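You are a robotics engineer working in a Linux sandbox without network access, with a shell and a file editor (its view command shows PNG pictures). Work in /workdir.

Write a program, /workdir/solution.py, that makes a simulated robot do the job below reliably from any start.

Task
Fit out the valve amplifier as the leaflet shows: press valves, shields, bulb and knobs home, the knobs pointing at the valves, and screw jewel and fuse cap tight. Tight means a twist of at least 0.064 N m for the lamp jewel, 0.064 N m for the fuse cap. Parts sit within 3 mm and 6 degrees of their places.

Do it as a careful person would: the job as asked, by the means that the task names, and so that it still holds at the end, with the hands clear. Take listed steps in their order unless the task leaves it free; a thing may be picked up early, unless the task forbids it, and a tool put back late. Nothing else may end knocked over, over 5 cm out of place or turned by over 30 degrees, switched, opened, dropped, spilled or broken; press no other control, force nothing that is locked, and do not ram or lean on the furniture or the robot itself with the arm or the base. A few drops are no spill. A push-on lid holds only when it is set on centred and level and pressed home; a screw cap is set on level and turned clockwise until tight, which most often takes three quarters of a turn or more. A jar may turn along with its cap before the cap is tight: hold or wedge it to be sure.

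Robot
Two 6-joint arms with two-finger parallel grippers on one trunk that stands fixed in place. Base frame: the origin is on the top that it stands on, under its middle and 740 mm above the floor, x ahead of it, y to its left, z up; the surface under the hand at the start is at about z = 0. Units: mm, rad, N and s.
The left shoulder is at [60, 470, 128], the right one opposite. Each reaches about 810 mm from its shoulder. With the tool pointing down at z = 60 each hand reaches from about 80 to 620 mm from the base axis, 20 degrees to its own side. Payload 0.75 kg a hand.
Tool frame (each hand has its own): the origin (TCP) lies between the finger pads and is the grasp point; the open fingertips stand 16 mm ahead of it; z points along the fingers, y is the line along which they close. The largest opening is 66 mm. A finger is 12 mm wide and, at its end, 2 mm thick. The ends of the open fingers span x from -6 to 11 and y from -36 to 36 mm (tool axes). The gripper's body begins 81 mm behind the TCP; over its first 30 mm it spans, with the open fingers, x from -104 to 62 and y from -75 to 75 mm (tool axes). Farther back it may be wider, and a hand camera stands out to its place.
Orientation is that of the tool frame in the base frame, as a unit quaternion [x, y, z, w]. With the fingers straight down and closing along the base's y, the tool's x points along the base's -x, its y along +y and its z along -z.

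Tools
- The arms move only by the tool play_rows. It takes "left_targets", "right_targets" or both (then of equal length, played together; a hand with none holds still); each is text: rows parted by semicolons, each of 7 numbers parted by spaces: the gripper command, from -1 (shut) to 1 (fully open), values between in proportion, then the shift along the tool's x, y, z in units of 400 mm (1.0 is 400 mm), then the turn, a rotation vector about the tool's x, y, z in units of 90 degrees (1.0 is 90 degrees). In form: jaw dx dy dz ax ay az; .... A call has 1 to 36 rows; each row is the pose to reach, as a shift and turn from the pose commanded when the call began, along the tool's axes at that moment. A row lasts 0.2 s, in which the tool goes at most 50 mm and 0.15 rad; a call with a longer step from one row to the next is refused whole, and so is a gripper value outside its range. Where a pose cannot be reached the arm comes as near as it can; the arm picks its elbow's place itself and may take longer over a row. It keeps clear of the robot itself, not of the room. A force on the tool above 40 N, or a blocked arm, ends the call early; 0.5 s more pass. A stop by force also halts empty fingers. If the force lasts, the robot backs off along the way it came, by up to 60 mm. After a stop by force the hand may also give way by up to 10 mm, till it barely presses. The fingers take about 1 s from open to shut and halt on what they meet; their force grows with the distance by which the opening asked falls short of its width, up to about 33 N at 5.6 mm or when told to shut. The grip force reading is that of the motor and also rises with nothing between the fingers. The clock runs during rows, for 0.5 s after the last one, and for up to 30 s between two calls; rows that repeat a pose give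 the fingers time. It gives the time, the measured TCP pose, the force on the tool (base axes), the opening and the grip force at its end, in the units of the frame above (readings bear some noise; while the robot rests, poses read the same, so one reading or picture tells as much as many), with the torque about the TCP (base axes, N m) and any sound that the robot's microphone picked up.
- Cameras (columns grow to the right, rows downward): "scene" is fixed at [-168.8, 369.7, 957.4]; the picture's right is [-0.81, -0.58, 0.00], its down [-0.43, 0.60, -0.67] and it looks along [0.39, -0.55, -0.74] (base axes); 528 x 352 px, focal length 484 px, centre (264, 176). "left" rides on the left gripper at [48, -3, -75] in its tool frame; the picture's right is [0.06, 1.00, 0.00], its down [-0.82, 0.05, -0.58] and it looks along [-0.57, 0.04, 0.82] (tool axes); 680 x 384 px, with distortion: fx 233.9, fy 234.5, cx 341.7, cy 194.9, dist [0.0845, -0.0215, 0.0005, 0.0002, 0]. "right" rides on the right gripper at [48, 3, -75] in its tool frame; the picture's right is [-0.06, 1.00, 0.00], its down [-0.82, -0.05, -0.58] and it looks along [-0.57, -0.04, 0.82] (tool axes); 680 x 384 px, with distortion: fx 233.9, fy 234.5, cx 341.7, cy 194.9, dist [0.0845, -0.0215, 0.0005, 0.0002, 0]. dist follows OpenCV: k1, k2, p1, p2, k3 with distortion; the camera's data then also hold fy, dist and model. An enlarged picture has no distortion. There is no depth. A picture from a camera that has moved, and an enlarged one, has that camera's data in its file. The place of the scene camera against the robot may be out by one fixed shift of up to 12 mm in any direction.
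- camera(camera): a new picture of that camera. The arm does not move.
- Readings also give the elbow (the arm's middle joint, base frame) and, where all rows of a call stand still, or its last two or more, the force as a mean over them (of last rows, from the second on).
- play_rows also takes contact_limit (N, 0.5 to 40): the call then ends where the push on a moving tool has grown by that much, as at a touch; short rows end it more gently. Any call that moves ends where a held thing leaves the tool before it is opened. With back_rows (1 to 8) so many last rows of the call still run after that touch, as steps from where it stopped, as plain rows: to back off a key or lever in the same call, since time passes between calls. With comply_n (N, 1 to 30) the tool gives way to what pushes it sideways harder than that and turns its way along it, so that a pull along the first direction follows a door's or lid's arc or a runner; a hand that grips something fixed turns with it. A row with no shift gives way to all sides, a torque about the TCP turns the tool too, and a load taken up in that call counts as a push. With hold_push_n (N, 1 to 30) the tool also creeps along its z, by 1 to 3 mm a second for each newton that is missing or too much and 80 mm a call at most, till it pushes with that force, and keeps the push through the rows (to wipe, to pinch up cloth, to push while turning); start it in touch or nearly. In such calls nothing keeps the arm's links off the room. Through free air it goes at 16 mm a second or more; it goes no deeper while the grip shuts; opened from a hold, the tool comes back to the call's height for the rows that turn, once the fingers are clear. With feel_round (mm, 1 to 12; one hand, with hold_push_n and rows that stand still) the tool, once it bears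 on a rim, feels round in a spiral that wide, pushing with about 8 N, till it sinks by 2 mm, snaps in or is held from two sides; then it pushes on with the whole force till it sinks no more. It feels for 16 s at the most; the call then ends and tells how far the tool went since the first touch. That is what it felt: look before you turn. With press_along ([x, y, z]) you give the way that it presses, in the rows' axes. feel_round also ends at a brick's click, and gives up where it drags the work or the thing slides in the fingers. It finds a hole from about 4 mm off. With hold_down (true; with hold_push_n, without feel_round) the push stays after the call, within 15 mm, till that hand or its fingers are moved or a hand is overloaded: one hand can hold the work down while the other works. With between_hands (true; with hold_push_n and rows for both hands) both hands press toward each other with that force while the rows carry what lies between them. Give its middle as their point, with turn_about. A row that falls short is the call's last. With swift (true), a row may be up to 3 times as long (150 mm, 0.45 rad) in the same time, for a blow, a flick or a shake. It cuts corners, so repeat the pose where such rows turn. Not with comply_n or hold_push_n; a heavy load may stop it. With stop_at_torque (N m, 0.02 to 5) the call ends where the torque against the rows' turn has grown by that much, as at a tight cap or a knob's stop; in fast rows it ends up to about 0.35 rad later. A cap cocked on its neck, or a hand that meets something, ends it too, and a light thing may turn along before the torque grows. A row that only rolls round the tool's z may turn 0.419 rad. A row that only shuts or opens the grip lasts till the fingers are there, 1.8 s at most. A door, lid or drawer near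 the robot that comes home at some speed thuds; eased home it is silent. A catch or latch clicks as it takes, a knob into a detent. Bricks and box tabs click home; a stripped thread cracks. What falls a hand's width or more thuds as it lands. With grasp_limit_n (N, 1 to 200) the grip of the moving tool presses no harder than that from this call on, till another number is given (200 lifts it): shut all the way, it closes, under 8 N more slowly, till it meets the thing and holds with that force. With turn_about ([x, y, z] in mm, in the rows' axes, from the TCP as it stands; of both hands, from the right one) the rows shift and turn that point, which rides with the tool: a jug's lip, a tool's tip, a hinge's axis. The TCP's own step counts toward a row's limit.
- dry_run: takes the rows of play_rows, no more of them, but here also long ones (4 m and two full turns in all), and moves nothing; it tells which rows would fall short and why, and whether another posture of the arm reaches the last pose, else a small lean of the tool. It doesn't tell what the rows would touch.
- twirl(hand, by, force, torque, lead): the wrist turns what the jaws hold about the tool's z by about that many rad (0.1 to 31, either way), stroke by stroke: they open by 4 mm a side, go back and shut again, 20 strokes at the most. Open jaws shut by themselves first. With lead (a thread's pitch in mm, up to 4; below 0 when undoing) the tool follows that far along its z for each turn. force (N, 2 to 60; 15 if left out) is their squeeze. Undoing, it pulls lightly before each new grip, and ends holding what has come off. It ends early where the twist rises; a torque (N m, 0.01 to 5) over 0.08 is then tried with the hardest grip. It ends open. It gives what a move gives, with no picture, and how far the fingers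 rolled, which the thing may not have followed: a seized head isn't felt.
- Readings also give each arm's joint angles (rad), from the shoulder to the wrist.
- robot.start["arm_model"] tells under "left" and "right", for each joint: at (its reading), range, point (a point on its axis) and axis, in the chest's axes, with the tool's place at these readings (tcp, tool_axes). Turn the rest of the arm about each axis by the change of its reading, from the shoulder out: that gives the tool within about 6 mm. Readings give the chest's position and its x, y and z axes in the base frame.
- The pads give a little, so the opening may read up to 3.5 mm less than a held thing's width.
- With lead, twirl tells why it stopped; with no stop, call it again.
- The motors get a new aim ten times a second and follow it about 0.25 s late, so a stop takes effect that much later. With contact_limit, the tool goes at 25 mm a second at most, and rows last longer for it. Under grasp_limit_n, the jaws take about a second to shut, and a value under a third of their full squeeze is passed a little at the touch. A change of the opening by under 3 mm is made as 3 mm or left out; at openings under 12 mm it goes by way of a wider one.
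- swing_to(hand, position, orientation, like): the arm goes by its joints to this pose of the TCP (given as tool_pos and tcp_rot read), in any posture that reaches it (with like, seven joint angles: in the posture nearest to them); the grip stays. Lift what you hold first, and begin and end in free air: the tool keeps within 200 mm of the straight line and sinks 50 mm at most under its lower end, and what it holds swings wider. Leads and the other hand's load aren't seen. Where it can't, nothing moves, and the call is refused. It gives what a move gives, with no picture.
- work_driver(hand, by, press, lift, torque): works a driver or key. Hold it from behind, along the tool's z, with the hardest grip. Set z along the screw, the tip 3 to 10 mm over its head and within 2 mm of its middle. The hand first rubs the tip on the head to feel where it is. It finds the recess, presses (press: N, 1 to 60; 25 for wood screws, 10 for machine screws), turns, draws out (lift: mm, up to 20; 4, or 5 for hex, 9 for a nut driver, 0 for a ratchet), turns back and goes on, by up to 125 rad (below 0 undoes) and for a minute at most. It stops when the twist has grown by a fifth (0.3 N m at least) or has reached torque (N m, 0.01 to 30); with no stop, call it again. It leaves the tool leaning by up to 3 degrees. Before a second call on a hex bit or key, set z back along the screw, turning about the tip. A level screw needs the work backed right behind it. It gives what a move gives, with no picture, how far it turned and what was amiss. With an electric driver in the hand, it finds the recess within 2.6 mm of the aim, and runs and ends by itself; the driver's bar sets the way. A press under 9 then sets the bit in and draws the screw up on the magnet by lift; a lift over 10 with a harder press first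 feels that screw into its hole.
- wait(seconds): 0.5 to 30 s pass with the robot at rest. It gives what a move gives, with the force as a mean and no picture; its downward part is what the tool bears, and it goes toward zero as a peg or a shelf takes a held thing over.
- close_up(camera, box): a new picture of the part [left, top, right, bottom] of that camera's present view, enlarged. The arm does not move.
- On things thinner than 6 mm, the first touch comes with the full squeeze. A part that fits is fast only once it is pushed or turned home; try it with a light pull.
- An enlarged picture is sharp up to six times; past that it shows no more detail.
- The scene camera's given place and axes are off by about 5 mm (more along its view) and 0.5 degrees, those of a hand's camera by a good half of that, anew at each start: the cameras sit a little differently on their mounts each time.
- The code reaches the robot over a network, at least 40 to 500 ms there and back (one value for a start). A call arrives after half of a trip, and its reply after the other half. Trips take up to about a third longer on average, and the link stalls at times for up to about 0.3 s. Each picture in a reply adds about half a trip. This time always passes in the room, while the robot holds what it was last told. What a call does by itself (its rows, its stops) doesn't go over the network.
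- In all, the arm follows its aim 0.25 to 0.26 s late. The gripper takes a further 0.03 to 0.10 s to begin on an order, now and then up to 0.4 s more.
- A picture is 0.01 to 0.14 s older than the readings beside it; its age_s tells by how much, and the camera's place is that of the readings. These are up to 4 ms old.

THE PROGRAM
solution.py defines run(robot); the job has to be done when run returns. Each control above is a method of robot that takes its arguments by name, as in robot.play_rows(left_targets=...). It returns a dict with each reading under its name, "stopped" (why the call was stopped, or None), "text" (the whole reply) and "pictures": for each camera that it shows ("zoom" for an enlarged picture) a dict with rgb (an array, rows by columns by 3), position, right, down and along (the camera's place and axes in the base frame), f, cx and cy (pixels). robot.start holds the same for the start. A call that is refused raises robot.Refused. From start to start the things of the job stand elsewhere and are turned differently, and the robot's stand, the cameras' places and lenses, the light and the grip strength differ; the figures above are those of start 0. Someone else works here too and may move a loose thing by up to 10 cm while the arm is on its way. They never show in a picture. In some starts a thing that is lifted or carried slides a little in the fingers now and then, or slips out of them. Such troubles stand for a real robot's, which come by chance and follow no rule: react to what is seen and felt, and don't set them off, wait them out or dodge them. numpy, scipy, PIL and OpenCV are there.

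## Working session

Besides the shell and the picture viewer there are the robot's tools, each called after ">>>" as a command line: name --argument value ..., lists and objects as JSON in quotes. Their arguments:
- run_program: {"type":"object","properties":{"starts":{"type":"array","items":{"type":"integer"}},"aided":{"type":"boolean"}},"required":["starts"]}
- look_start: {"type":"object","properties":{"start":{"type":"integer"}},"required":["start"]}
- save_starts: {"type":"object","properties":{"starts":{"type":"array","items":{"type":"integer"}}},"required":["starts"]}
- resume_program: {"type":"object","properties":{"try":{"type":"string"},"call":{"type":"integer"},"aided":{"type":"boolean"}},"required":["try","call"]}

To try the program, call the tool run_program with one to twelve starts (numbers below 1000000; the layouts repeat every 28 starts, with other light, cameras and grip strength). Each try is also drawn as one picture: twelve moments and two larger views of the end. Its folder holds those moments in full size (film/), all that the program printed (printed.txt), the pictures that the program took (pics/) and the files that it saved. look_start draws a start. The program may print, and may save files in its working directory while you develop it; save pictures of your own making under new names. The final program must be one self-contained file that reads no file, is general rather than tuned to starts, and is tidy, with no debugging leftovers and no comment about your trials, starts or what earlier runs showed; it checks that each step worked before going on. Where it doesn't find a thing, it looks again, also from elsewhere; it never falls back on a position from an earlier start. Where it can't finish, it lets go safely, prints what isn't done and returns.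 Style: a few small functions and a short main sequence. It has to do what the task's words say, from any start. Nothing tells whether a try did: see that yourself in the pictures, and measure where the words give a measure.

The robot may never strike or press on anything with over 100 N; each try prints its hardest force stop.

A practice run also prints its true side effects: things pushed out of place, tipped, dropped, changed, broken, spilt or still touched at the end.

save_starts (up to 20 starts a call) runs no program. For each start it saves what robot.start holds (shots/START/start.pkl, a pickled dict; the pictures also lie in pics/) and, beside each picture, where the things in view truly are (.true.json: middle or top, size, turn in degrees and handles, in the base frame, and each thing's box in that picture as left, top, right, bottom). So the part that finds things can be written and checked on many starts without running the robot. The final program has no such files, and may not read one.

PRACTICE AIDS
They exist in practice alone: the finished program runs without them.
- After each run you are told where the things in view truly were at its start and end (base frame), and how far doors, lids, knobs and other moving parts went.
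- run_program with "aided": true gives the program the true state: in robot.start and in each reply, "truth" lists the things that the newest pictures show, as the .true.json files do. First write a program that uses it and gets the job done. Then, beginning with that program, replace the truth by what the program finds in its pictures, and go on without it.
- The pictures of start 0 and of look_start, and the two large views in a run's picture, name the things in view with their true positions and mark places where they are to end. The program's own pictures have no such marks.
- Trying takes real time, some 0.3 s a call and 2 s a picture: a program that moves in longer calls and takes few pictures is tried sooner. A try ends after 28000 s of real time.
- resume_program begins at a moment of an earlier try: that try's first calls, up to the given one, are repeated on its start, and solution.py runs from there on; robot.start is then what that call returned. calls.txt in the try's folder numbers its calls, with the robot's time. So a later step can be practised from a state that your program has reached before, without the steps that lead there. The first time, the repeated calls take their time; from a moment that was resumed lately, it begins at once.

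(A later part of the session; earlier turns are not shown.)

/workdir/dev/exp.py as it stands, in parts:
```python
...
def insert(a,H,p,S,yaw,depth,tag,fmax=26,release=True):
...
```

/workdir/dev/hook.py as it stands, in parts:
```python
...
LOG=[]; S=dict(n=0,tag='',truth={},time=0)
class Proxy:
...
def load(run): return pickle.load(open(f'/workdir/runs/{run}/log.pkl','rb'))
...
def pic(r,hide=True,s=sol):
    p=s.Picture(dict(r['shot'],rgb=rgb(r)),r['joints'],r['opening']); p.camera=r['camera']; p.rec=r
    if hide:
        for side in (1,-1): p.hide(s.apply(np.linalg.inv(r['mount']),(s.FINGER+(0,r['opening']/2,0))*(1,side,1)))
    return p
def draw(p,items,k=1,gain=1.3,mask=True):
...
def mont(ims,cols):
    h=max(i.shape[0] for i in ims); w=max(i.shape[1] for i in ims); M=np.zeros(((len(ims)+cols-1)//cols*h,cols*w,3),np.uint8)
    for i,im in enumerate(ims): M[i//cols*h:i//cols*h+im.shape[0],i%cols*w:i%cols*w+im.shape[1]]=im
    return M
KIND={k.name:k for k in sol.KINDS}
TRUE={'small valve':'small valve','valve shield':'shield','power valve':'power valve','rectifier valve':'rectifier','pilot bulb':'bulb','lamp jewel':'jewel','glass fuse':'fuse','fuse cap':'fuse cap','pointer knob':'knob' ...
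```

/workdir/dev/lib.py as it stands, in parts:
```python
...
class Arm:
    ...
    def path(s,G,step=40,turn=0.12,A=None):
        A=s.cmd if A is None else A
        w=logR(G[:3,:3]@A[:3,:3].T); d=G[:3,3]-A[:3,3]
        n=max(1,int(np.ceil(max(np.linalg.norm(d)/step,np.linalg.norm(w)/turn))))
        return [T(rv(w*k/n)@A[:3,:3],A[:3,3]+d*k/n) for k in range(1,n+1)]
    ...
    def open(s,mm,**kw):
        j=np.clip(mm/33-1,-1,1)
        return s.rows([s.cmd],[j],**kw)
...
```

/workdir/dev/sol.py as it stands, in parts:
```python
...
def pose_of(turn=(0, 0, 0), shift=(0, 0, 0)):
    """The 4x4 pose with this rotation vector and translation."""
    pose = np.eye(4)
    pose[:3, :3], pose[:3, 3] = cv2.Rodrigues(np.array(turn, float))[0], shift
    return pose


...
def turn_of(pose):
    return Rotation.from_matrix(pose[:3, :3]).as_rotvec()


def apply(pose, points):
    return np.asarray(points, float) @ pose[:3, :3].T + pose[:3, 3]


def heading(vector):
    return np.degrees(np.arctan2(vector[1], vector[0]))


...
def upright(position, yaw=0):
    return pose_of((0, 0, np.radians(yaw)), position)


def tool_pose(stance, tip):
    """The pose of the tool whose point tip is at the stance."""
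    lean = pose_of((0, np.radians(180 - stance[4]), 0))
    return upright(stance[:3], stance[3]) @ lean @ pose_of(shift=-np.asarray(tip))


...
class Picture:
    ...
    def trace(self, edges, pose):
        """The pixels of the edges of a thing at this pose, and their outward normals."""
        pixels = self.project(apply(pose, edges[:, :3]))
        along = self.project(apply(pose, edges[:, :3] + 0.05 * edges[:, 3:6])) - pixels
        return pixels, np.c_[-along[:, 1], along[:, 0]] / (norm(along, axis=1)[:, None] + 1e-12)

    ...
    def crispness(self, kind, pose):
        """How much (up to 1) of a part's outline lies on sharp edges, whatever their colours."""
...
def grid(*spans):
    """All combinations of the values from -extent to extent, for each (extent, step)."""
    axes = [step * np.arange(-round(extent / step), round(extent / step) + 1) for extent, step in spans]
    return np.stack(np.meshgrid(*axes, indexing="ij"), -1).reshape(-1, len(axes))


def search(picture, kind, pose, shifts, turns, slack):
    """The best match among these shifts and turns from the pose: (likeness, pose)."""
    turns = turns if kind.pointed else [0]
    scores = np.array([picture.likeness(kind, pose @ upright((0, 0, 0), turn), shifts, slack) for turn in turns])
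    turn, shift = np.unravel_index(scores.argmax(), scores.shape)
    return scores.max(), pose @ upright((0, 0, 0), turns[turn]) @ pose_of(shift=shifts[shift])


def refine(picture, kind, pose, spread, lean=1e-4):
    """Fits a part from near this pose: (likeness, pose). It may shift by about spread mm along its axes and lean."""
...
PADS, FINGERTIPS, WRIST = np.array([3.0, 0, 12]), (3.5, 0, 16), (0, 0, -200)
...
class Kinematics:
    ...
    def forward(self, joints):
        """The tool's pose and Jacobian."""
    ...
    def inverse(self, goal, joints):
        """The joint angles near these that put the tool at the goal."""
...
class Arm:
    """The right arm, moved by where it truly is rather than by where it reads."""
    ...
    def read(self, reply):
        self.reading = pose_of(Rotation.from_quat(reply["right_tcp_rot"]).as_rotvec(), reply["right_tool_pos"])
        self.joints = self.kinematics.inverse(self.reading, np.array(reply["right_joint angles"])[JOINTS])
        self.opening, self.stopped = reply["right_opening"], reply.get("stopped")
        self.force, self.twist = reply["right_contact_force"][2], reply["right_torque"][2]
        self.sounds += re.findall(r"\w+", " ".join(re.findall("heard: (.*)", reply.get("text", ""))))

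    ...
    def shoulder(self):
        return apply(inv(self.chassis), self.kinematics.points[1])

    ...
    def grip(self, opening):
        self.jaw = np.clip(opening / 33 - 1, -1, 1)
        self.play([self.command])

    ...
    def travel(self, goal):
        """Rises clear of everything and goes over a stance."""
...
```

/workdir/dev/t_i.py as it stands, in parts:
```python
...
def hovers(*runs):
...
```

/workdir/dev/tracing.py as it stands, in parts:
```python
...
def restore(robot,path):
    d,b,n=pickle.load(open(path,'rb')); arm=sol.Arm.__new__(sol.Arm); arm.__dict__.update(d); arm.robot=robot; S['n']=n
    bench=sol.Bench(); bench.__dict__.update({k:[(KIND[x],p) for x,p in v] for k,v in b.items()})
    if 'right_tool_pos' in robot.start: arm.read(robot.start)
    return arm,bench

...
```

View /workdir/runs/030_start33/film.png

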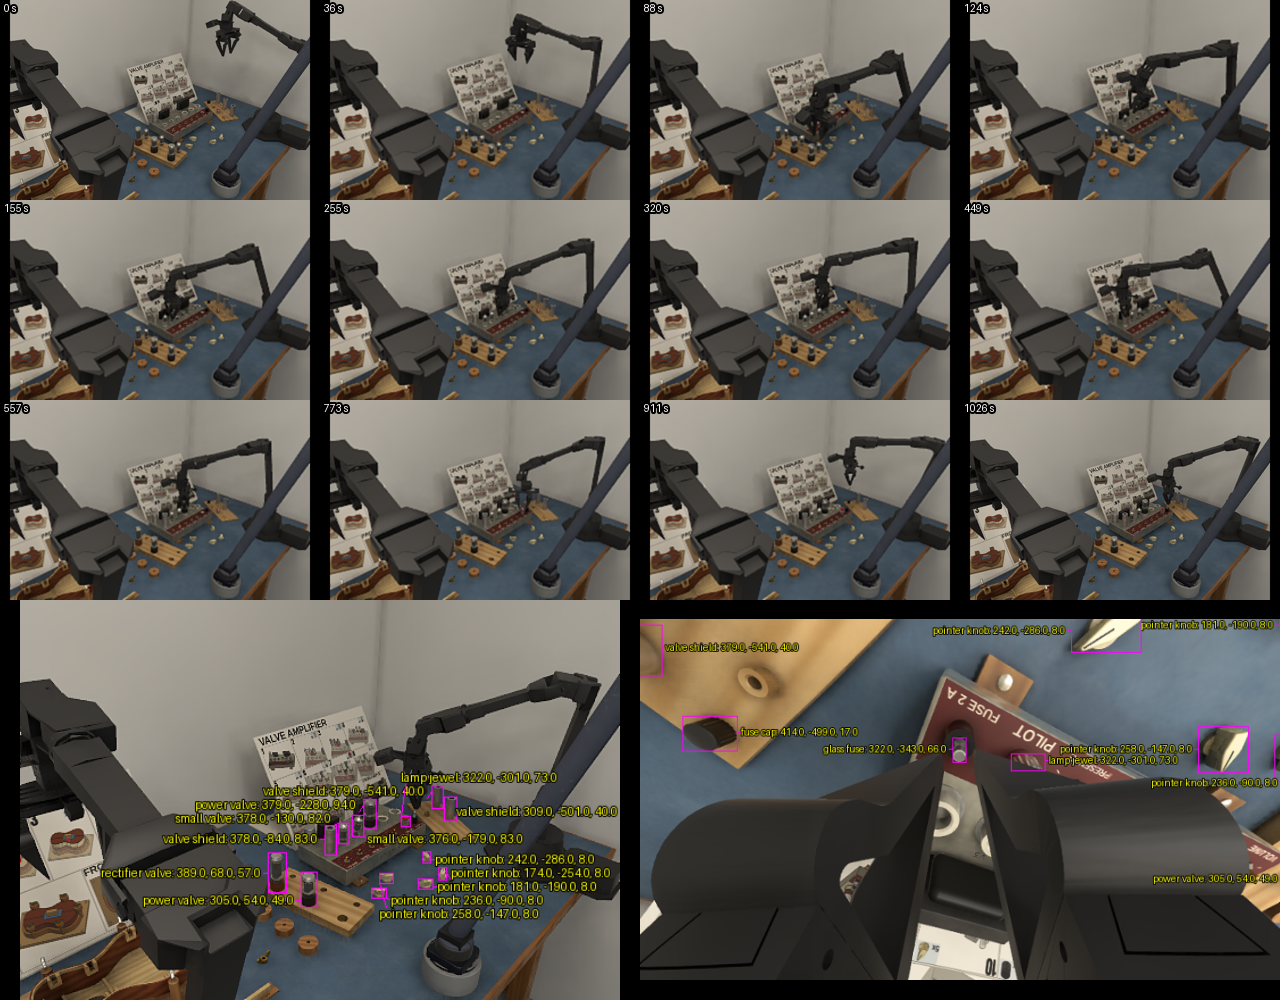

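```bash
cd /workdir && cat > dev/final.py <<'EOF'
"""last true pose of each place's part in aided runs"""
from hook import *
import glob
from numpy.linalg import norm
order=[(k,p) for k in sol.KINDS for p in k.places]
Z={'small valve':82,'shield':83,'power valve':94.3,'rectifier':102,'bulb':63.5,'jewel':73,'fuse':66,'fuse cap':77,'knob':61}
for d in sorted(sum([glob.glob('/workdir/runs/'+a+'*') for a in sys.argv[1:]],[])):
    L=load(os.path.basename(d)); out=[]
    for i,(k,p) in enumerate(order):
        c=np.array([378+p[0]+3*k.pointed,-210+p[1],Z[k.name]]); last=None
        for r in L:
            for t in r['truth'] or []:
                if TRUE.get(t['name'])==k.name and norm(t['centre']-c)<9: last=t
        if last is None: out.append(f'{i}:?'); continue
        e=last['centre']-c
        if norm(e)>1.6 or last['tilt']>2 or (k.pointed and abs(last['yaw']+90)>2): out.append(f"{i}:{norm(e[:2]):.1f}/{e[2]:.0f}/{last['tilt']}"+(f"/{last['yaw']+90:.0f}" if k.pointed else ''))
    print(os.path.basename(d),' '.join(out))
EOF
python dev/final.py 027 028; for s in 37 31 28; do awk '/^== 8 /,/^== 9 /' runs/028_start$s/trace.txt | grep -A30 "  seat" | cut -c1-100 | grep -v letgo | grep -v "^==" ; done
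```

```text
027_start1 
027_start12 12:? 13:? 16:?
027_start14 9:? 17:?
027_start17 8:2.2/1/3
027_start3 0:? 12:? 13:? 14:? 15:? 17:?
027_start7 8:2.2/1/2
028_start28 8:1.4/1/2
028_start30 
028_start31 
028_start32 0:? 1:? 2:? 3:? 4:? 5:? 6:? 7:? 8:? 9:? 10:? 11:? 12:? 13:? 14:? 15:? 16:? 17:?
028_start33 
028_start34 8:2.2/1/3
028_start36 1:? 2:? 3:? 4:? 5:? 6:? 7:? 8:? 9:? 10:? 11:? 12:? 13:? 14:? 15:? 16:? 17:?
028_start37 8:2.2/1/3
028_start38 
028_start39 8:1.4/1/2 17:1.0/0/0/28
028_start40 
028_start41 9:?
  seat [-0.   0.   0.  30.  20.3] tip [23.8  0.  67.4] opening 35.1 TRUE 0.4,-0.1,-0.1/1
    357 lead z 28.7 yaw 30 err 0.0 0.5 0.3 0.3 0.9 push 0 F [0 1 1] T 0.00 o 35.1
    358 lead z 24.1 yaw 30 err 0.2 0.2 0.7 0.4 1.0 push 0 F [0 0 2] T 0.02 o 35.1
    359 lead z 18.7 yaw 30 err 1.0 0.4 0.3 0.3 1.0 push 0 F [0 1 1] T 0.01 o 35.1
    360 lead z 16.2 yaw 30 err 0.7 -0.1 -0.7 0.3 0.9 push 0 F [0 1 1] T 0.07 o 35.1
    361 lead z 15.3 yaw 30 err 0.2 -0.4 -0.1 0.3 0.9 push 0 F [0 1 1] T 0.02 o 35.1
    362 lead z 13.6 yaw 30 err -0.4 -1.0 -0.3 0.3 0.9 push 0 F [0 1 1] T 0.01 o 35.1
    363 lead z 12.8 yaw 30 err -0.6 -1.1 0.4 0.3 0.9 push 0 F [0 1 2] T 0.05 o 35.1
    364 lead z 11.9 yaw 30 err 0.1 -0.9 1.0 0.2 1.0 push 0 F [0 0 2] T 0.00 o 35.1
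    365 lead z 10.9 yaw 30 err -0.3 -0.3 1.5 0.2 1.1 push 0 F [0 0 4] T 0.06 o 35.1
    366 lead z 9.9 yaw 30 err -0.1 -0.4 2.0 0.3 1.0 push 0 F [-2  0  4] T 0.03 o 35.1
    367 lead z 9.5 yaw 30 err 0.7 0.0 3.1 0.4 1.1 push 0 F [-2  0  7] T 0.07 o 35.1
    368 lead z 8.9 yaw 30 err 1.5 0.7 4.0 0.4 1.3 push 0 F [-2  0  9] T 0.02 o 35.1
  led in
    369 press z 4.9 yaw 30 err 0.5 -0.0 0.0 0.2 0.9 push 11 F [ 1  1 13] T -0.03 o 35.1
    370 press z 3.8 yaw 30 err 0.1 -0.1 -0.1 0.2 1.0 push 16 F [ 2  2 18] T 0.01 o 35.1
    371 press z 3.3 yaw 30 err -0.1 -0.2 0.5 0.2 1.0 push 21 F [ 0  0 22] T -0.02 o 35.1
    372 heard: snap
    372 press z -0.1 yaw 30 err -2.1 -1.3 -2.4 0.2 0.5 push 25 F [ 1  2 26] T 0.00 o 35.1
  seat [ 0.   0.   0.  30.  30.4] tip [32.2  0.  59.7] opening 35.0 TRUE 0.9,0.4,1.3/2
    354 lead z 30.7 yaw 30 err 0.5 1.2 2.3 0.3 0.9 push 0 F [ 2 -1  2] T 0.00 o 35.0
    355 lead z 24.0 yaw 31 err -0.0 1.6 0.6 0.5 0.9 push 0 F [0 0 2] T 0.05 o 35.0
    356 lead z 19.1 yaw 31 err -1.0 1.2 0.7 0.6 0.9 push 0 F [-1  1  3] T 0.07 o 35.0
    357 lead z 17.0 yaw 31 err -0.7 0.1 0.1 0.6 0.9 push 0 F [ 0 -1  2] T 0.04 o 35.0
    358 lead z 15.3 yaw 30 err -0.1 -0.3 -0.1 0.5 0.8 push 0 F [0 1 2] T 0.04 o 35.0
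    359 lead z 14.4 yaw 30 err -0.4 -0.1 0.5 0.3 0.9 push 0 F [1 0 2] T 0.05 o 35.0
    360 lead z 12.5 yaw 30 err -0.8 -0.1 0.1 0.4 0.8 push 0 F [0 1 3] T -0.01 o 35.0
    361 lead z 11.1 yaw 30 err -0.1 -1.2 0.2 0.3 0.9 push 0 F [1 0 2] T -0.02 o 34.8
    362 lead z 9.9 yaw 30 err 0.5 -0.8 0.5 0.3 0.9 push 0 F [-2 -1  4] T 0.05 o 34.8
    363 lead z 9.5 yaw 30 err 1.6 -0.3 1.6 0.3 1.2 push 0 F [-1  0  6] T 0.06 o 34.8
    364 lead z 8.8 yaw 30 err 2.7 0.1 2.4 0.2 1.4 push 0 F [-2 -1  7] T 0.05 o 34.8
  led in
    365 press z 4.7 yaw 31 err 1.5 -0.6 -1.7 0.6 0.8 push 9 F [2 0 9] T -0.01 o 34.8
    366 press z 4.2 yaw 30 err 1.6 -0.4 0.5 0.3 0.9 push 10 F [ 0  0 13] T 0.06 o 34.8
    367 press z 3.4 yaw 30 err 1.5 -0.7 0.2 0.2 0.9 push 14 F [-2 -1 16] T -0.05 o 34.8
    368 press z 3.1 yaw 30 err 1.6 -0.6 0.7 0.4 1.1 push 18 F [ 3  0 21] T 0.06 o 34.8
    369 heard: snap
    369 press z -0.9 yaw 31 err -0.3 -1.3 -3.1 0.6 0.4 push 22 F [ 2  1 23] T -0.03 o 34.8
  seat [ 0.   0.   0.  30.  20.5] tip [25.4  0.  66.7] opening 34.7 TRUE 0.1,-0.1,2.6/1
    345 lead z 30.1 yaw 31 err -0.5 -0.1 1.7 0.6 0.5 push 0 F [0 0 2] T 0.01 o 34.7
    346 lead z 23.8 yaw 31 err -0.4 -0.2 0.4 0.6 0.5 push 0 F [0 1 2] T 0.04 o 34.7
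    347 lead z 19.9 yaw 31 err -0.0 0.3 1.5 0.6 0.6 push 0 F [1 0 2] T 0.04 o 34.7
    348 lead z 17.5 yaw 31 err 0.3 0.1 0.6 0.6 0.6 push 0 F [0 0 1] T 0.02 o 34.7
    349 lead z 15.6 yaw 31 err 0.2 -0.4 0.2 0.6 0.6 push 0 F [0 0 4] T 0.00 o 34.7
    350 lead z 14.6 yaw 31 err 0.1 -0.7 0.7 0.6 0.5 push 0 F [1 0 2] T -0.02 o 34.7
    351 lead z 13.2 yaw 30 err 0.4 -0.5 0.8 0.5 0.5 push 0 F [1 0 2] T 0.05 o 34.7
    352 lead z 11.6 yaw 30 err -0.0 -0.6 0.7 0.5 0.6 push 0 F [1 0 2] T 0.04 o 34.7
    353 lead z 10.1 yaw 30 err -0.5 -0.8 0.7 0.5 0.6 push 0 F [ 1 -1  2] T 0.03 o 34.7
    354 lead z 8.6 yaw 30 err -0.0 -0.0 0.7 0.5 0.6 push 0 F [ 0 -1  4] T -0.02 o 34.7
  led in
    355 press z 7.5 yaw 31 err 0.1 0.3 2.6 0.6 0.8 push 0 F [-1 -1  6] T 0.01 o 34.7
    356 press z 3.3 yaw 31 err -0.6 -0.0 -1.6 0.5 0.6 push 8 F [0 1 9] T 0.05 o 34.7
    357 press z 2.2 yaw 30 err -1.0 -0.3 -0.1 0.4 0.6 push 11 F [ 0  0 15] T 0.03 o 34.7
    358 press z 0.8 yaw 30 err -1.0 -0.4 -0.4 0.2 0.6 push 17 F [ 1 -1 22] T 0.00 o 34.7
    359 heard: snap
    359 press z -2.7 yaw 30 err -2.1 -0.5 -2.5 0.5 0.4 push 24 F [ 2  1 23] T 0.00 o 34.7
```

```bash
cd /workdir && cat > dev/t_snap2.py <<'EOF'
import sys,re,glob,collections,numpy as np
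np.set_printoptions(precision=1,suppress=True)
R=collections.defaultdict(list)
for d in sorted(sum([glob.glob('/workdir/runs/'+a+'*') for a in sys.argv[1:]],[])):
    T=open(d+'/trace.txt').read()
    for blk in re.split(r'^== ',T,flags=re.M)[1:]:
        if 'heard: snap' not in blk or 'MISS' in blk: continue
        name,place=blk.split('\n')[1].split(' ('); place=np.array(eval('('+place)); u=place+(378-60,-210+470); u=u/np.hypot(*u)
        a,b=blk.split('heard: snap',1)
        pat=r'(?:lead|press) z (\S+) yaw \S+ err (\S+) (\S+) (\S+) \S+ (\S+) push (\d+) F \[\s*\S+\s+\S+\s+(\S+)\]'
        A=np.array(re.findall(pat,a)[-1],float); B=np.array(re.findall(pat,b)[0],float)
        R[name].append([A[1:3]@u,A[3],B[1:3]@u,B[1:3]@(-u[1],u[0]),B[3],B[4],A[0]-B[0],B[5],B[6]])
print('pre radial, pre z | post radial, tang, z, pitch | drop push F')
for k,v in R.items(): print(k,len(v),np.mean(v,0),np.std(v,0))
EOF
python dev/t_snap2.py 027 028
```

```text
pre radial, pre z | post radial, tang, z, pitch | drop push F
small valve 48 [ 0.1  1.9  0.1 -0.1 -1.8  0.6  4.4 15.4 19.2] [0.6 2.6 0.6 0.5 1.4 0.2 1.1 2.6 3.8]
shield 48 [ 1.2  0.   0.9 -0.  -1.3  0.6  2.8 16.9 21.1] [0.9 2.7 0.8 0.5 2.4 0.3 2.1 3.3 1.7]
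power valve 32 [ 0.4 -0.2  0.2 -0.2 -2.9  0.5  3.9 21.  22.8] [0.5 0.5 0.4 0.5 0.6 0.2 0.6 2.2 3.4]
rectifier 16 [ 0.7  0.2 -1.  -0.4 -2.6  0.3  3.6 22.4 22.6] [0.6 0.4 0.6 0.4 0.4 0.2 0.4 2.1 2.7]
bulb 12 [ 0.2  2.1  0.1  0.   1.2  0.9  1.2 12.5 21.8] [0.8 1.5 0.9 0.6 1.  0.3 0.1 2.4 3.3]
knob 64 [ 0.3  1.   0.3 -0.3  0.5  0.2  1.3 13.4 20.3] [0.6 2.5 0.5 0.6 1.8 0.3 1.4 3.8 3.6]
```

```bash
cd /workdir/dev && cat > t_i3.py <<'EOF'
from t_i import *
D={}
def leaned(k,P,a):
    m=pose_of(shift=(0,0,k.grasp)); return P@m@pose_of((0,np.radians(a),0))@inv(m)
for run,i,j,r,k,P,tool,c,tc,t in hovers('028','027'):
    if 'start32' in run: continue
    if k.pointed: tc=tc-(3.1,0,0)
    R=upright((0,0,0),heading(tool[:3,1])-90); e=R[:3,:3].T@(tc-c)
    if norm(e)>10: continue
    p=pic(r); P2=upright(P[:3,3],heading(tool[:3,1])-90); row=[np.r_[e,t['tilt'],0,0]]
    for sp,ln in (((1.5,.7,1.5),.15),((.7,.7,1.2),.15),((3,.7,3),1e-4),((.3,.7,.3),.15)):
        l,Q=refine(p,k,P2,sp,ln); d=inv(P2)@Q
        row.append(np.r_[apply(d,(0,0,k.height/2))-(0,0,k.height/2),np.degrees(turn_of(d)[1]),l,p.crispness(k,Q)])
    D.setdefault(k.name,[]).append(np.array(row))
for n,v in D.items():
    v=np.array(v); print(n,len(v),'raw',v[:,0,:4].mean(0),v[:,0,:4].std(0))
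    for m in range(1,5): d=v[:,m].copy(); d[:,:3]-=v[:,0,:3]; print('      fit',m,d.mean(0),d.std(0),'max lean %.1f'%abs(d[:,3]).max())
EOF
python t_i3.py
```

```text
small valve 49 raw [0.27 0.04 0.97 0.86] [0.67 0.55 1.02 0.4 ]
      fit 1 [-0.17 -0.07 -0.54 -0.54  0.26  0.73] [0.65 0.41 1.23 1.06 0.09 0.16] max lean 5.9
      fit 2 [-0.24 -0.08 -0.5  -0.48  0.26  0.72] [0.6  0.4  1.14 0.85 0.09 0.16] max lean 4.0
      fit 3 [ 0.07 -0.09 -1.23 -0.    0.26  0.66] [0.76 0.43 1.25 0.   0.09 0.14] max lean 0.0
      fit 4 [-0.19 -0.13 -0.92  0.16  0.24  0.66] [0.63 0.45 1.02 1.36 0.09 0.16] max lean 3.9
shield 48 raw [ 0.55 -0.01 -0.88  0.92] [0.79 0.72 1.3  0.28]
      fit 1 [-0.87  0.01  1.15 -0.46  0.6   0.9 ] [0.49 0.68 0.52 0.47 0.11 0.11] max lean 1.3
      fit 2 [-0.62  0.01  1.02 -0.74  0.59  0.9 ] [0.7  0.68 0.62 1.11 0.12 0.12] max lean 5.1
      fit 3 [-1.25  0.02  1.35 -0.    0.6   0.9 ] [0.63 0.68 0.5  0.   0.11 0.11] max lean 0.0
      fit 4 [-0.32 -0.02  0.91 -1.13  0.54  0.84] [1.14 0.69 1.14 1.98 0.15 0.16] max lean 6.7
power valve 32 raw [ 0.23  0.18 -0.02  0.94] [0.7  0.62 1.21 0.43]
      fit 1 [-0.6  -0.17  0.4  -0.5   0.48  0.78] [0.55 0.41 1.09 0.58 0.1  0.13] max lean 1.8
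      fit 2 [-0.57 -0.17  0.36 -0.46  0.48  0.78] [0.55 0.41 1.06 0.62 0.1  0.12] max lean 1.8
      fit 3 [-0.27 -0.17 -0.08 -0.    0.44  0.73] [0.67 0.36 1.3  0.   0.1  0.14] max lean 0.0
      fit 4 [-0.32 -0.22  0.01 -0.26  0.45  0.73] [0.67 0.47 1.15 0.59 0.11 0.15] max lean 1.8
rectifier 16 raw [-0.3   0.26  0.87  1.  ] [1.24 0.6  1.2  0.35]
      fit 1 [-0.44 -0.28  0.02 -0.36  0.58  0.72] [0.81 0.46 1.6  0.68 0.14 0.13] max lean 1.4
      fit 2 [-0.01 -0.3  -0.23  0.13  0.53  0.7 ] [0.99 0.47 1.4  1.08 0.14 0.11] max lean 2.9
      fit 3 [-0.37 -0.27 -0.04 -0.    0.58  0.71] [0.7  0.49 1.39 0.   0.15 0.12] max lean 0.0
      fit 4 [ 0.24 -0.24 -0.78  0.38  0.43  0.61] [1.04 0.54 1.22 1.46 0.17 0.12] max lean 3.5
bulb 15 raw [ 0.8   0.07 -0.33  1.  ] [0.96 0.55 0.91 0.  ]
      fit 1 [-0.45 -0.15  0.74  0.05  0.25  0.58] [0.68 0.32 0.79 2.07 0.03 0.08] max lean 4.5
      fit 2 [-0.61 -0.15  0.89  0.17  0.24  0.58] [0.87 0.32 0.82 2.02 0.04 0.09] max lean 4.2
      fit 3 [-0.25 -0.16  0.47 -0.    0.25  0.59] [0.39 0.32 0.49 0.   0.02 0.07] max lean 0.0
      fit 4 [-0.62 -0.23  0.38 -1.23  0.17  0.46] [1.09 0.56 0.94 3.15 0.08 0.16] max lean 8.9
jewel 16 raw [0.03 0.11 0.31 0.88] [0.66 0.55 0.77 0.33]
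      fit 1 [-0.08 -0.11  0.25 -3.68  0.4   0.67] [0.58 0.47 0.78 6.25 0.16 0.19] max lean 10.9
      fit 2 [ 0.02 -0.06  0.06 -3.35  0.39  0.66] [0.59 0.5  0.85 6.16 0.15 0.18] max lean 11.3
      fit 3 [-0.63 -0.14  0.26 -0.    0.4   0.77] [1.64 0.6  1.17 0.   0.18 0.24] max lean 0.0
      fit 4 [-0.02 -0.03 -0.33 -1.32  0.32  0.53] [0.64 0.59 0.78 3.61 0.15 0.25] max lean 7.9
fuse 16 raw [-0.2   0.02  0.11  0.62] [0.49 0.44 0.58 0.48]
      fit 1 [-0.33 -0.04 -0.03  2.92  0.2   0.64] [0.98 0.34 0.63 3.08 0.07 0.14] max lean 7.1
      fit 2 [-0.35 -0.04 -0.05  3.02  0.2   0.65] [0.91 0.34 0.7  3.08 0.08 0.13] max lean 7.1
      fit 3 [ 0.42 -0.04  0.13  0.    0.09  0.51] [0.54 0.29 0.78 0.   0.12 0.1 ] max lean 0.0
      fit 4 [-0.4  -0.09 -0.05  3.42  0.21  0.66] [0.96 0.31 0.61 4.43 0.07 0.1 ] max lean 12.7
fuse cap 14 raw [ 0.42 -0.02 -0.36  0.5 ] [0.98 0.45 0.79 0.63]
      fit 1 [ 0.15 -0.16 -0.03  0.92  0.32  0.78] [0.81 0.3  0.75 1.75 0.05 0.12] max lean 3.7
      fit 2 [-0.24 -0.13  0.24 -0.37  0.29  0.74] [0.78 0.31 0.73 3.45 0.07 0.13] max lean 7.0
      fit 3 [ 0.43 -0.22 -0.34 -0.    0.31  0.82] [0.72 0.31 0.69 0.   0.07 0.09] max lean 0.0
      fit 4 [-0.34 -0.14  0.37 -1.25  0.28  0.67] [0.81 0.31 0.79 5.07 0.08 0.14] max lean 11.0
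knob 61 raw [-0.23 -0.04 -0.25  1.15] [1.14 0.76 0.75 1.48]
      fit 1 [ 0.03 -0.03  0.8   1.15  0.43  0.87] [0.71 0.69 0.84 2.79 0.16 0.16] max lean 9.2
      fit 2 [ 0.13 -0.03  0.5   1.27  0.42  0.85] [0.81 0.66 0.86 4.27 0.16 0.16] max lean 11.8
      fit 3 [-0.38  0.02  1.87 -0.    0.44  0.88] [0.78 0.64 0.8  0.   0.16 0.17] max lean 0.0
      fit 4 [ 0.18 -0.04  0.26  0.7   0.4   0.83] [0.92 0.71 0.74 5.21 0.15 0.16] max lean 12.8
```

```bash
cd /workdir/dev && python - <<'EOF'
from hook import *
ims=[]
for run,idx in (('028_start39',None),):
    L=load(run); seen={}
    for i,r in enumerate(L):
        if r['tag']=='hover' and 'expected' in r: seen.setdefault(r['expected'][0],i)
    for n,i in seen.items():
        r=L[i]; p=pic(r); ims.append(cv2.resize(draw(p,[(KIND[n],r['expected'][1],n)],mask=False),None,fx=.8,fy=.8,interpolation=cv2.INTER_AREA))
cv2.imwrite('/workdir/view/a.png',mont(ims,3))
EOF
```

```text
(no output)
```

View /workdir/view/a.png

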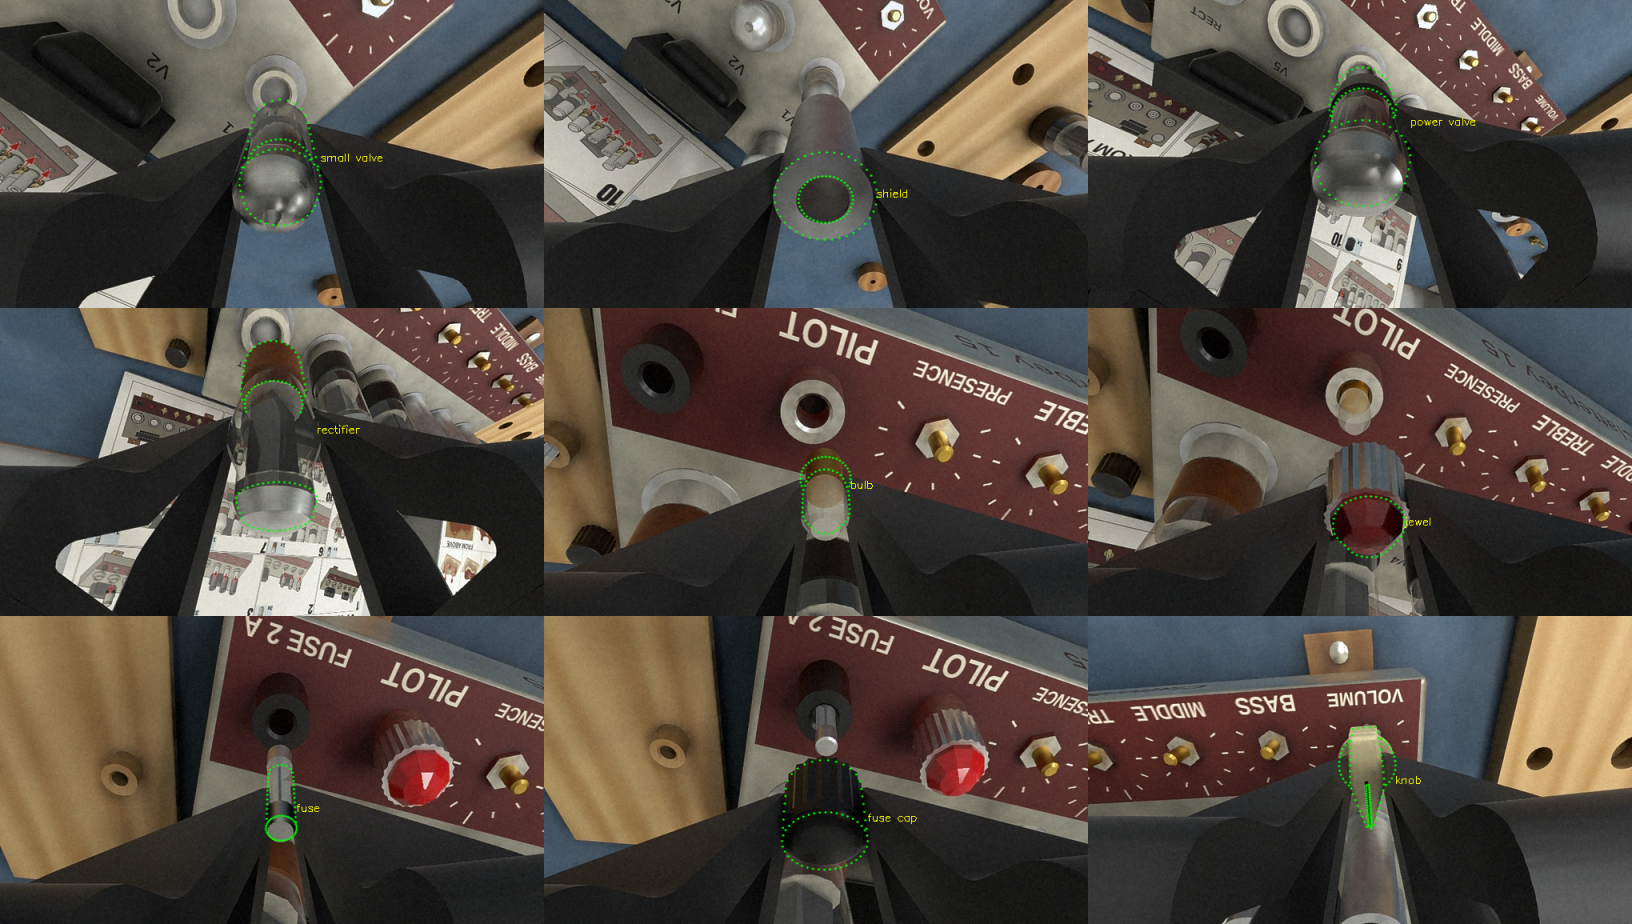

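```bash
cd /workdir/dev && cat > t_i4.py <<'EOF'
from t_i import *
rng=np.random.default_rng(0)
def leaned(k,P,a):
    m=pose_of(shift=(0,0,k.grasp)); return P@m@pose_of((0,np.radians(a),0))@inv(m)
def cands(p,k,P):
    tall=k.height>50
    rough=max((search(p,k,leaned(k,P,a),grid((6,1),(0,1),(6*(not k.pointed),1.5)),[0],.7) for a in (range(-12,13,4) if tall else [0])),key=lambda m:m[0])[1]
    out=[]
    for g in (P,rough):
        l,Q=refine(p,k,g,(1.5,.7,.3 if k.pointed else 1.5),.15 if tall else 1e-4); out.append((l,p.crispness(k,Q),Q))
    return out
if __name__=='__main__':
  D={}
  for run,i,j,r,k,P,tool,c,tc,t in hovers('028','027'):
    if 'start32' in run: continue
    if k.pointed: tc=tc-(3.1,0,0)
    if norm(tc-c)>10: continue
    p=pic(r); P2=upright(P[:3,3],heading(tool[:3,1])-90); T=upright(tc-(0,0,k.height/2),heading(tool[:3,1])-90)
    for mode in (0,1):
        G=P2
        if mode: G=leaned(k,P2,rng.uniform(-10,10)*(k.height>50))@pose_of(shift=(rng.uniform(-2,2),0,rng.uniform(-5,5)*(not k.pointed)))
        D.setdefault((k.name,mode),[]).append((run,i,T,G,cands(p,k,G)))
  pickle.dump(D,open('/tmp/ih4.pkl','wb'))
EOF
time python t_i4.py; cat > t_i5.py <<'EOF'
from t_i import *
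D=pickle.load(open('/tmp/ih4.pkl','rb'))
def err(T,Q): d=inv(T)@Q; return np.r_[d[0,3],d[2,3],np.degrees(turn_of(d)[1])]
for (n,mode),v in D.items():
    k=KIND[n]; E=[];P=[];M=[]
    for run,i,T,G,cs in v:
        a,b=cs; l,c,Q=b if b[0]+b[1]>a[0]+a[1]+.1 else a
        E.append(err(T,Q)); P.append(err(T,G)); M.append([norm(apply(inv(G)@Q,[(0,0,0),(0,0,k.height)])-[(0,0,0),(0,0,k.height)],axis=1).max(),l+c])
    E,P,M=map(np.array,(E,P,M))
    print('%-12s'%n,mode,'prior',P.std(0),'fit',E.mean(0),E.std(0),'worst x',np.sort(abs(E[:,0]))[-2:],'moved',np.sort(M[:,0])[-3:] if not mode else '','score',np.sort(M[:,1])[:3])
EOF
python t_i5.py
```

```text
small valve  0 prior [0.67 1.02 0.  ] fit [ 0.6  -0.73 -0.17] [0.65 1.82 1.57] worst x [2.61 3.25] moved [6.47 9.21 9.53] score [0.55 0.64 0.89]
small valve  1 prior [2.93 3.03 5.52] fit [ 0.88 -2.28  1.08] [2.84 3.37 4.38] worst x [ 8.22 10.84] moved  score [0.5  0.5  0.59]
shield       0 prior [0.81 1.29 0.  ] fit [-0.13  1.07 -0.52] [0.66 0.41 0.54] worst x [1.69 2.55] moved [2.65 2.74 6.37] score [1.3  1.33 1.35]
shield       1 prior [5.37 3.39 6.53] fit [ 1.09  0.57 -1.28] [3.76 1.59 2.45] worst x [13.07 14.66] moved  score [1.06 1.16 1.19]
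power valve  0 prior [0.76 1.21 0.  ] fit [ 0.73  0.78 -1.14] [1.32 0.52 2.17] worst x [2.58 7.51] moved [3.3  4.16 9.58] score [0.92 0.99 1.05]
power valve  1 prior [5.22 3.23 6.14] fit [ 0.46 -0.5  -0.2 ] [1.23 2.52 2.05] worst x [3.32 5.09] moved  score [0.83 0.88 0.92]
rectifier    0 prior [1.22 1.2  0.  ] fit [ 0.59  0.23 -0.22] [1.16 1.89 1.49] worst x [1.37 4.47] moved [ 4.54  5.54 12.24] score [1.12 1.17 1.25]
rectifier    1 prior [5.26 3.05 5.3 ] fit [ 0.53  0.67 -0.82] [1.44 1.96 0.68] worst x [1.32 5.62] moved  score [0.88 1.04 1.21]
bulb         0 prior [0.98 0.91 0.  ] fit [-0.11  0.51 -0.  ] [0.44 0.43 0.  ] worst x [0.78 0.81] moved [1.84 1.94 2.39] score [0.75 0.76 0.77]
bulb         1 prior [1.63 3.03 0.  ] fit [ 0.23 -0.21  0.  ] [1.19 1.43 0.  ] worst x [2.23 2.75] moved  score [0.5  0.62 0.74]
jewel        0 prior [0.64 0.77 0.  ] fit [ 0.19 -0.2  -0.  ] [1.98 1.73 0.  ] worst x [4.79 4.86] moved [2.14 5.7  7.29] score [0.95 1.   1.12]
jewel        1 prior [1.23 2.68 0.  ] fit [ 0.38 -0.67 -0.  ] [2.23 2.28 0.  ] worst x [4.82 5.51] moved  score [0.79 0.79 0.85]
fuse         0 prior [0.53 0.58 0.  ] fit [-1.85 -2.92 -0.  ] [2.22 2.74 0.  ] worst x [6.12 6.98] moved [6.05 8.7  8.88] score [0.74 0.75 0.77]
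fuse         1 prior [1.16 2.58 0.  ] fit [-2.14 -3.95 -0.  ] [2.08 3.44 0.  ] worst x [6.69 7.14] moved  score [0.59 0.69 0.76]
fuse cap     0 prior [0.97 0.79 0.  ] fit [ 0.11 -0.03  0.  ] [0.79 0.83 0.  ] worst x [1.24 1.85] moved [1.53 1.71 1.85] score [0.88 1.04 1.04]
fuse cap     1 prior [1.13 2.84 0.  ] fit [ 0.75  0.91 -0.  ] [2.63 2.58 0.  ] worst x [5.42 6.44] moved  score [0.63 0.7  0.79]
knob         0 prior [1.13 0.75 0.  ] fit [0.09 0.26 0.  ] [0.6  0.75 0.  ] worst x [1.24 1.85] moved [2.03 2.07 3.57] score [0.29 0.32 0.35]
knob         1 prior [1.53 0.75 0.  ] fit [0.07 0.27 0.  ] [0.77 0.75 0.  ] worst x [1.91 2.09] moved  score [0.32 0.35 0.35]
real	0m51.142s
user	0m50.569s
sys	0m0.374s
```

```bash
cd /workdir && awk '/^== 9 /,/^== 10 /' runs/028_start41/trace.txt | cut -c1-150 | head -24; grep -B4 -A3 "blocked" runs/028_start40/trace.txt | cut -c1-190; cd dev; python - <<'EOF'
from hook import *
from sol import *
d,b,n=pickle.load(open('/workdir/runs/028_start41/ck9.pkl','rb')); arm=Arm.__new__(Arm); arm.__dict__.update(d); K=arm.kinematics
print(K.limits, K.points, arm.shoulder())
def ik(st):
    P=arm.chassis@tool_pose(st,PADS)@inv(arm.hand); j=K.inverse(P,np.array([0,0.2,1.5,0,1.2,0.]))
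    w=apply(tool_pose(st,PADS),WRIST)-arm.shoulder()
    print(st,j,'err %.1f'%norm(K.forward(j)[0][:3,3]-P[:3,3]),w.round(),norm(w).round(),'elbow',apply(pose_of(K.axes[0]*(j[0]-K.at[0]),K.points[0])@pose_of(shift=-K.points[0])@pose_of(K.axes[1]*(j[1]-K.at[1]),K.points[1])@pose_of(shift=-K.points[1]),K.points[2]).round())
for st in ((-168,-249,-11,-20,10),(-168,-249,-23,-20,10),(-168,-249,-23,-20,0),(-168,-249,-23,0,0),(-168,-249,124,0,0),(-200,-60,124,49,30),(-200,-60,144,49,30),(-200,-60,124,49,0),(-200,-60,-41,49,30),(-150,0,144,49,30)): ik(np.array(st,float))
EOF
```

```text
== 9 call 371 t 593
bulb (-56.1, -91)
    372 take z 123.7 yaw 3 err 3.4 1.8 -0.3 0.3 0.1 push 0 F [3 0 1] T -0.02 o 44.3
  pic40 take like -0.01 crisp 0.56 at [-170.  -248.6  -43.5] head 0 tilt 0.0
  pic40 take like 0.95 crisp 0.99 at [-168.3 -249.   -43.5] head 0 tilt 0.0
    375 take z 123.9 yaw -20 err 1.3 0.7 -0.1 0.2 -0.3 push 0 F [2 0 2] T 0.02 o 22.0
    376 take z 7.9 yaw -20 err 2.3 1.6 2.4 0.3 0.1 push 0 F [0 0 3] T -0.03 o 22.0
    377 take z -5.3 yaw -20 err 0.8 1.4 1.2 0.4 0.1 push 0 F [0 0 2] T -0.06 o 22.0
  pic41 take like 0.99 crisp 1.00 at [-168.3 -248.9  -43.5] head 0 tilt 0.0
  pic41 take like 0.99 crisp 1.00 at [-168.3 -248.9  -43.5] head 0 tilt 0.0
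    379 take z -10.7 yaw -20 err 1.1 0.2 0.7 0.5 0.1 push 0 F [0 1 2] T -0.01 o 22.0
    380 take z -10.9 yaw -20 err 0.9 0.2 6.9 0.5 0.1 push 0 F [0 0 2] T -0.04 o 22.0
    381 take z -11.0 yaw -20 err 0.8 0.2 12.4 0.5 0.1 push 0 F [0 0 2] T -0.03 o 22.0
TROUBLE bulb: it is not rightly between the fingers
    384 letgo z 9.5 yaw -20 err 2.8 0.6 6.0 0.1 0.2 push 0 F [ 1  0 -2] T 0.02 o 18.0
    385 letgo z 140.5 yaw -20 err 2.9 1.5 16.5 0.2 0.1 push 0 F [ 0  0 -2] T 0.00 o 18.0
    386 letgo z 141.5 yaw -20 err 3.1 1.4 17.5 0.1 0.2 push 0 F [ 1  1 -2] T 0.02 o 18.0
    387 lookout z 271.0 yaw -90 err 3.0 2.2 21.0 0.2 -1.0 push 0 F [-4 -3 -5] T 0.04 o 18.0
    389 lookout z 262.8 yaw -0 err 1.9 0.2 22.8 -0.1 0.5 push 0 F [ 0 -3 -2] T -0.02 o 18.0
  survey [('je', -109, -248), ('fu', 11, -243), ('bu', -169, -250), ('fu', -49, -246), ('kn', -192, -57), ('kn', -210, -118), ('kn', -160, 0), ('kn', 
    391 take z 142.8 yaw 3 err 3.6 -0.1 18.8 0.4 0.3 push 0 F [1 1 3] T 0.00 o 18.0
  pic44 take like 0.83 crisp 0.96 at [-168.  -249.4  -43.5] head 0 tilt 0.0
  pic44 take like 0.83 crisp 0.96 at [-168.  -249.4  -43.5] head 0 tilt 0.0
    394 take z 141.8 yaw -20 err 3.0 1.0 17.8 0.2 -0.1 push 0 F [3 0 3] T 0.02 o 22.0
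    746 take z -4.6 yaw 50 err 1.1 0.4 1.4 0.0 0.4 push 0 F [ 0  1 -4] T -0.05 o 18.1
  took, opening 18.1 held [ 7.3  0.  20.6] grasp [-111.  -41.  -41.   49.   30.] yaw 0 head 89
TROUBLE knob: it is askew in the fingers
    747 down z 124.8 yaw 49 err 0.9 0.5 0.8 -0.4 0.5 push 0 F [ 1  0 -3] T 0.01 o 18.1
    STOP 748 stopped in row 5 (right hand): the arm was blocked (upper arm on something outside); the commanded pose is now the measured one
    748 down z 123.5 yaw 49 err 3.8 -0.5 -0.5 -0.9 -0.1 push 0 F [0 0 0] T 0.03 o 18.1
    749 down z -6.2 yaw 50 err 1.1 3.7 5.3 0.0 0.5 push 0 F [0 0 3] T -0.02 o 18.1
    750 down z -20.0 yaw 50 err 0.6 2.0 3.5 0.0 0.7 push 0 F [1 1 1] T -0.04 o 18.1
--
    766 press z -51.9 yaw 49 err 0.2 1.1 2.1 -0.1 1.1 push 0 F [-2 -2  7] T -0.01 o 18.1
    767 press z -52.0 yaw 50 err 0.2 1.6 3.5 0.4 1.3 push 0 F [-4 -3 11] T -0.07 o 18.1
    769 letgo z -20.1 yaw 50 err 0.8 0.9 0.4 0.2 1.2 push 0 F [ 1  0 -3] T 0.05 o 27.4
    770 letgo z 124.0 yaw 50 err 0.8 3.0 -0.0 0.1 0.3 push 0 F [ 1  4 -3] T 0.00 o 27.4
    STOP 771 stopped (right hand): the arm was blocked (upper arm on something outside); the commanded pose is now the measured one
    772 letgo z 124.5 yaw 50 err 0.9 2.6 0.5 0.1 0.2 push 0 F [ 0  0 -1] T 0.01 o 27.4
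    773 lookout z 236.0 yaw 0 err 1.4 2.9 -4.0 0.3 -0.2 push 0 F [-1 -3 -4] T -0.01 o 27.4
  survey [('kn', -200, -61), ('kn', -92, 46)]
[[-3.05  3.05]
 [-1.82  1.22]
 [ 0.03  3.11]
 [-3.05  3.05]
 [-1.83  2.2 ]
 [-3.05  3.05]] [[  60.39 -469.88   80.  ]
 [  60.39 -469.88  128.  ]
 [  61.99 -469.38  433.9 ]
 [ 251.57 -413.2   464.3 ]
 [ 346.25 -385.06  479.5 ]
 [ 344.95 -385.66  374.8 ]] [-325.97 -257.55   76.  ]
[-168. -249.  -11.  -20.   10.] [ 0.16 -0.63  2.75 -0.11  0.87  0.58] err 0.0 [126.  20. 122.] 177.0 elbow [ -65. -490.  406.]
[-168. -249.  -23.  -20.   10.] [ 0.16 -0.59  2.77 -0.12  0.81  0.59] err 0.0 [126.  20. 110.] 169.0 elbow [ -54. -488.  411.]
[-168. -249.  -23.  -20.    0.] [ 0.04 -0.44  2.68 -0.    0.91  0.4 ] err 0.0 [161.   8. 113.] 197.0 elbow [ -15. -473.  425.]
[-168. -249.  -23.    0.    0.] [ 0.05 -0.44  2.68 -0.    0.91  0.06] err 0.0 [161.   9. 113.] 197.0 elbow [ -15. -474.  424.]
[-168. -249.  124.    0.    0.] [ 0.05 -0.67  2.28 -0.    1.52  0.06] err 0.0 [161.   9. 260.] 306.0 elbow [ -78. -477.  401.]
[-200.  -60.  124.   49.   30.] [ 1.12 -0.77  2.42 -0.16  0.99  0.32] err 0.0 [ 58. 120. 233.] 268.0 elbow [ -12. -618.  385.]
[-200.  -60.  144.   49.   30.] [ 1.12 -0.77  2.36 -0.16  1.05  0.31] err 0.0 [ 58. 120. 253.] 286.0 elbow [ -13. -619.  385.]
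[-200.  -60.  124.   49.    0.] [ 1.   -0.39  2.1  -0.    1.43  0.15] err 0.0 [128. 200. 260.] 352.0 elbow [  28. -520.  428.]
[-200.  -60.  -41.   49.   30.] [ 1.12 -0.37  2.84 -0.68  0.22  0.9 ] err 0.0 [ 58. 120.  68.] 149.0 elbow [  37. -518.  429.]
[-150.    0.  144.   49.   30.] [ 1.02 -0.48  2.19 -0.11  0.92  0.22] err 0.0 [108. 180. 253.] 329.0 elbow [  15. -544.  421.]
```

```bash
cd /workdir && cat > solution.py <<'EOF'
import sys; sys.path.insert(0,'/workdir/dev')
import tracing as tr
from hook import Proxy,S,save,sol,np,TRUE,LOG
from numpy.linalg import inv,norm
RESUME=('028_start41',9)
def run(robot):
    raw=robot; robot=Proxy(robot)
    arm,bench=tr.restore(robot,'/workdir/runs/%s/ck%d.pkl'%RESUME)
    arm.travel((-150,-249,124,0,0)); arm.grip(22)
    first=True
    for pitch in (-10,0,10,20,30):
      for yaw in (0,-45,-90,60):
        out=[]
        for x in (-200,-190,-180,-170,-160,-150,-140,-130,-120,-110):
            st=np.array([x,-249,-30,yaw,pitch],float)
            P=arm.chassis@sol.tool_pose(st,sol.PADS)@inv(arm.hand); j=arm.kinematics.inverse(P,arm.joints+arm.offsets)-arm.offsets
            step=inv(arm.command)@arm.kinematics.forward(j)[0]
            r=raw.dry_run(right_targets=' '.join(f'{v:.5f}' for v in np.r_[-.33,step[:3,3]/400,sol.turn_of(step)/(np.pi/2)]))
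            if first or (pitch==0 and yaw==0 and x in(-170,-110)): print({k:v for k,v in r.items() if k!='pictures'}); first=False
            out.append((x,r['text']))
        import pickle; pickle.dump(out,open(f'dry_{pitch}_{yaw}.pkl','wb'))
EOF
```

```text
(no output)
```

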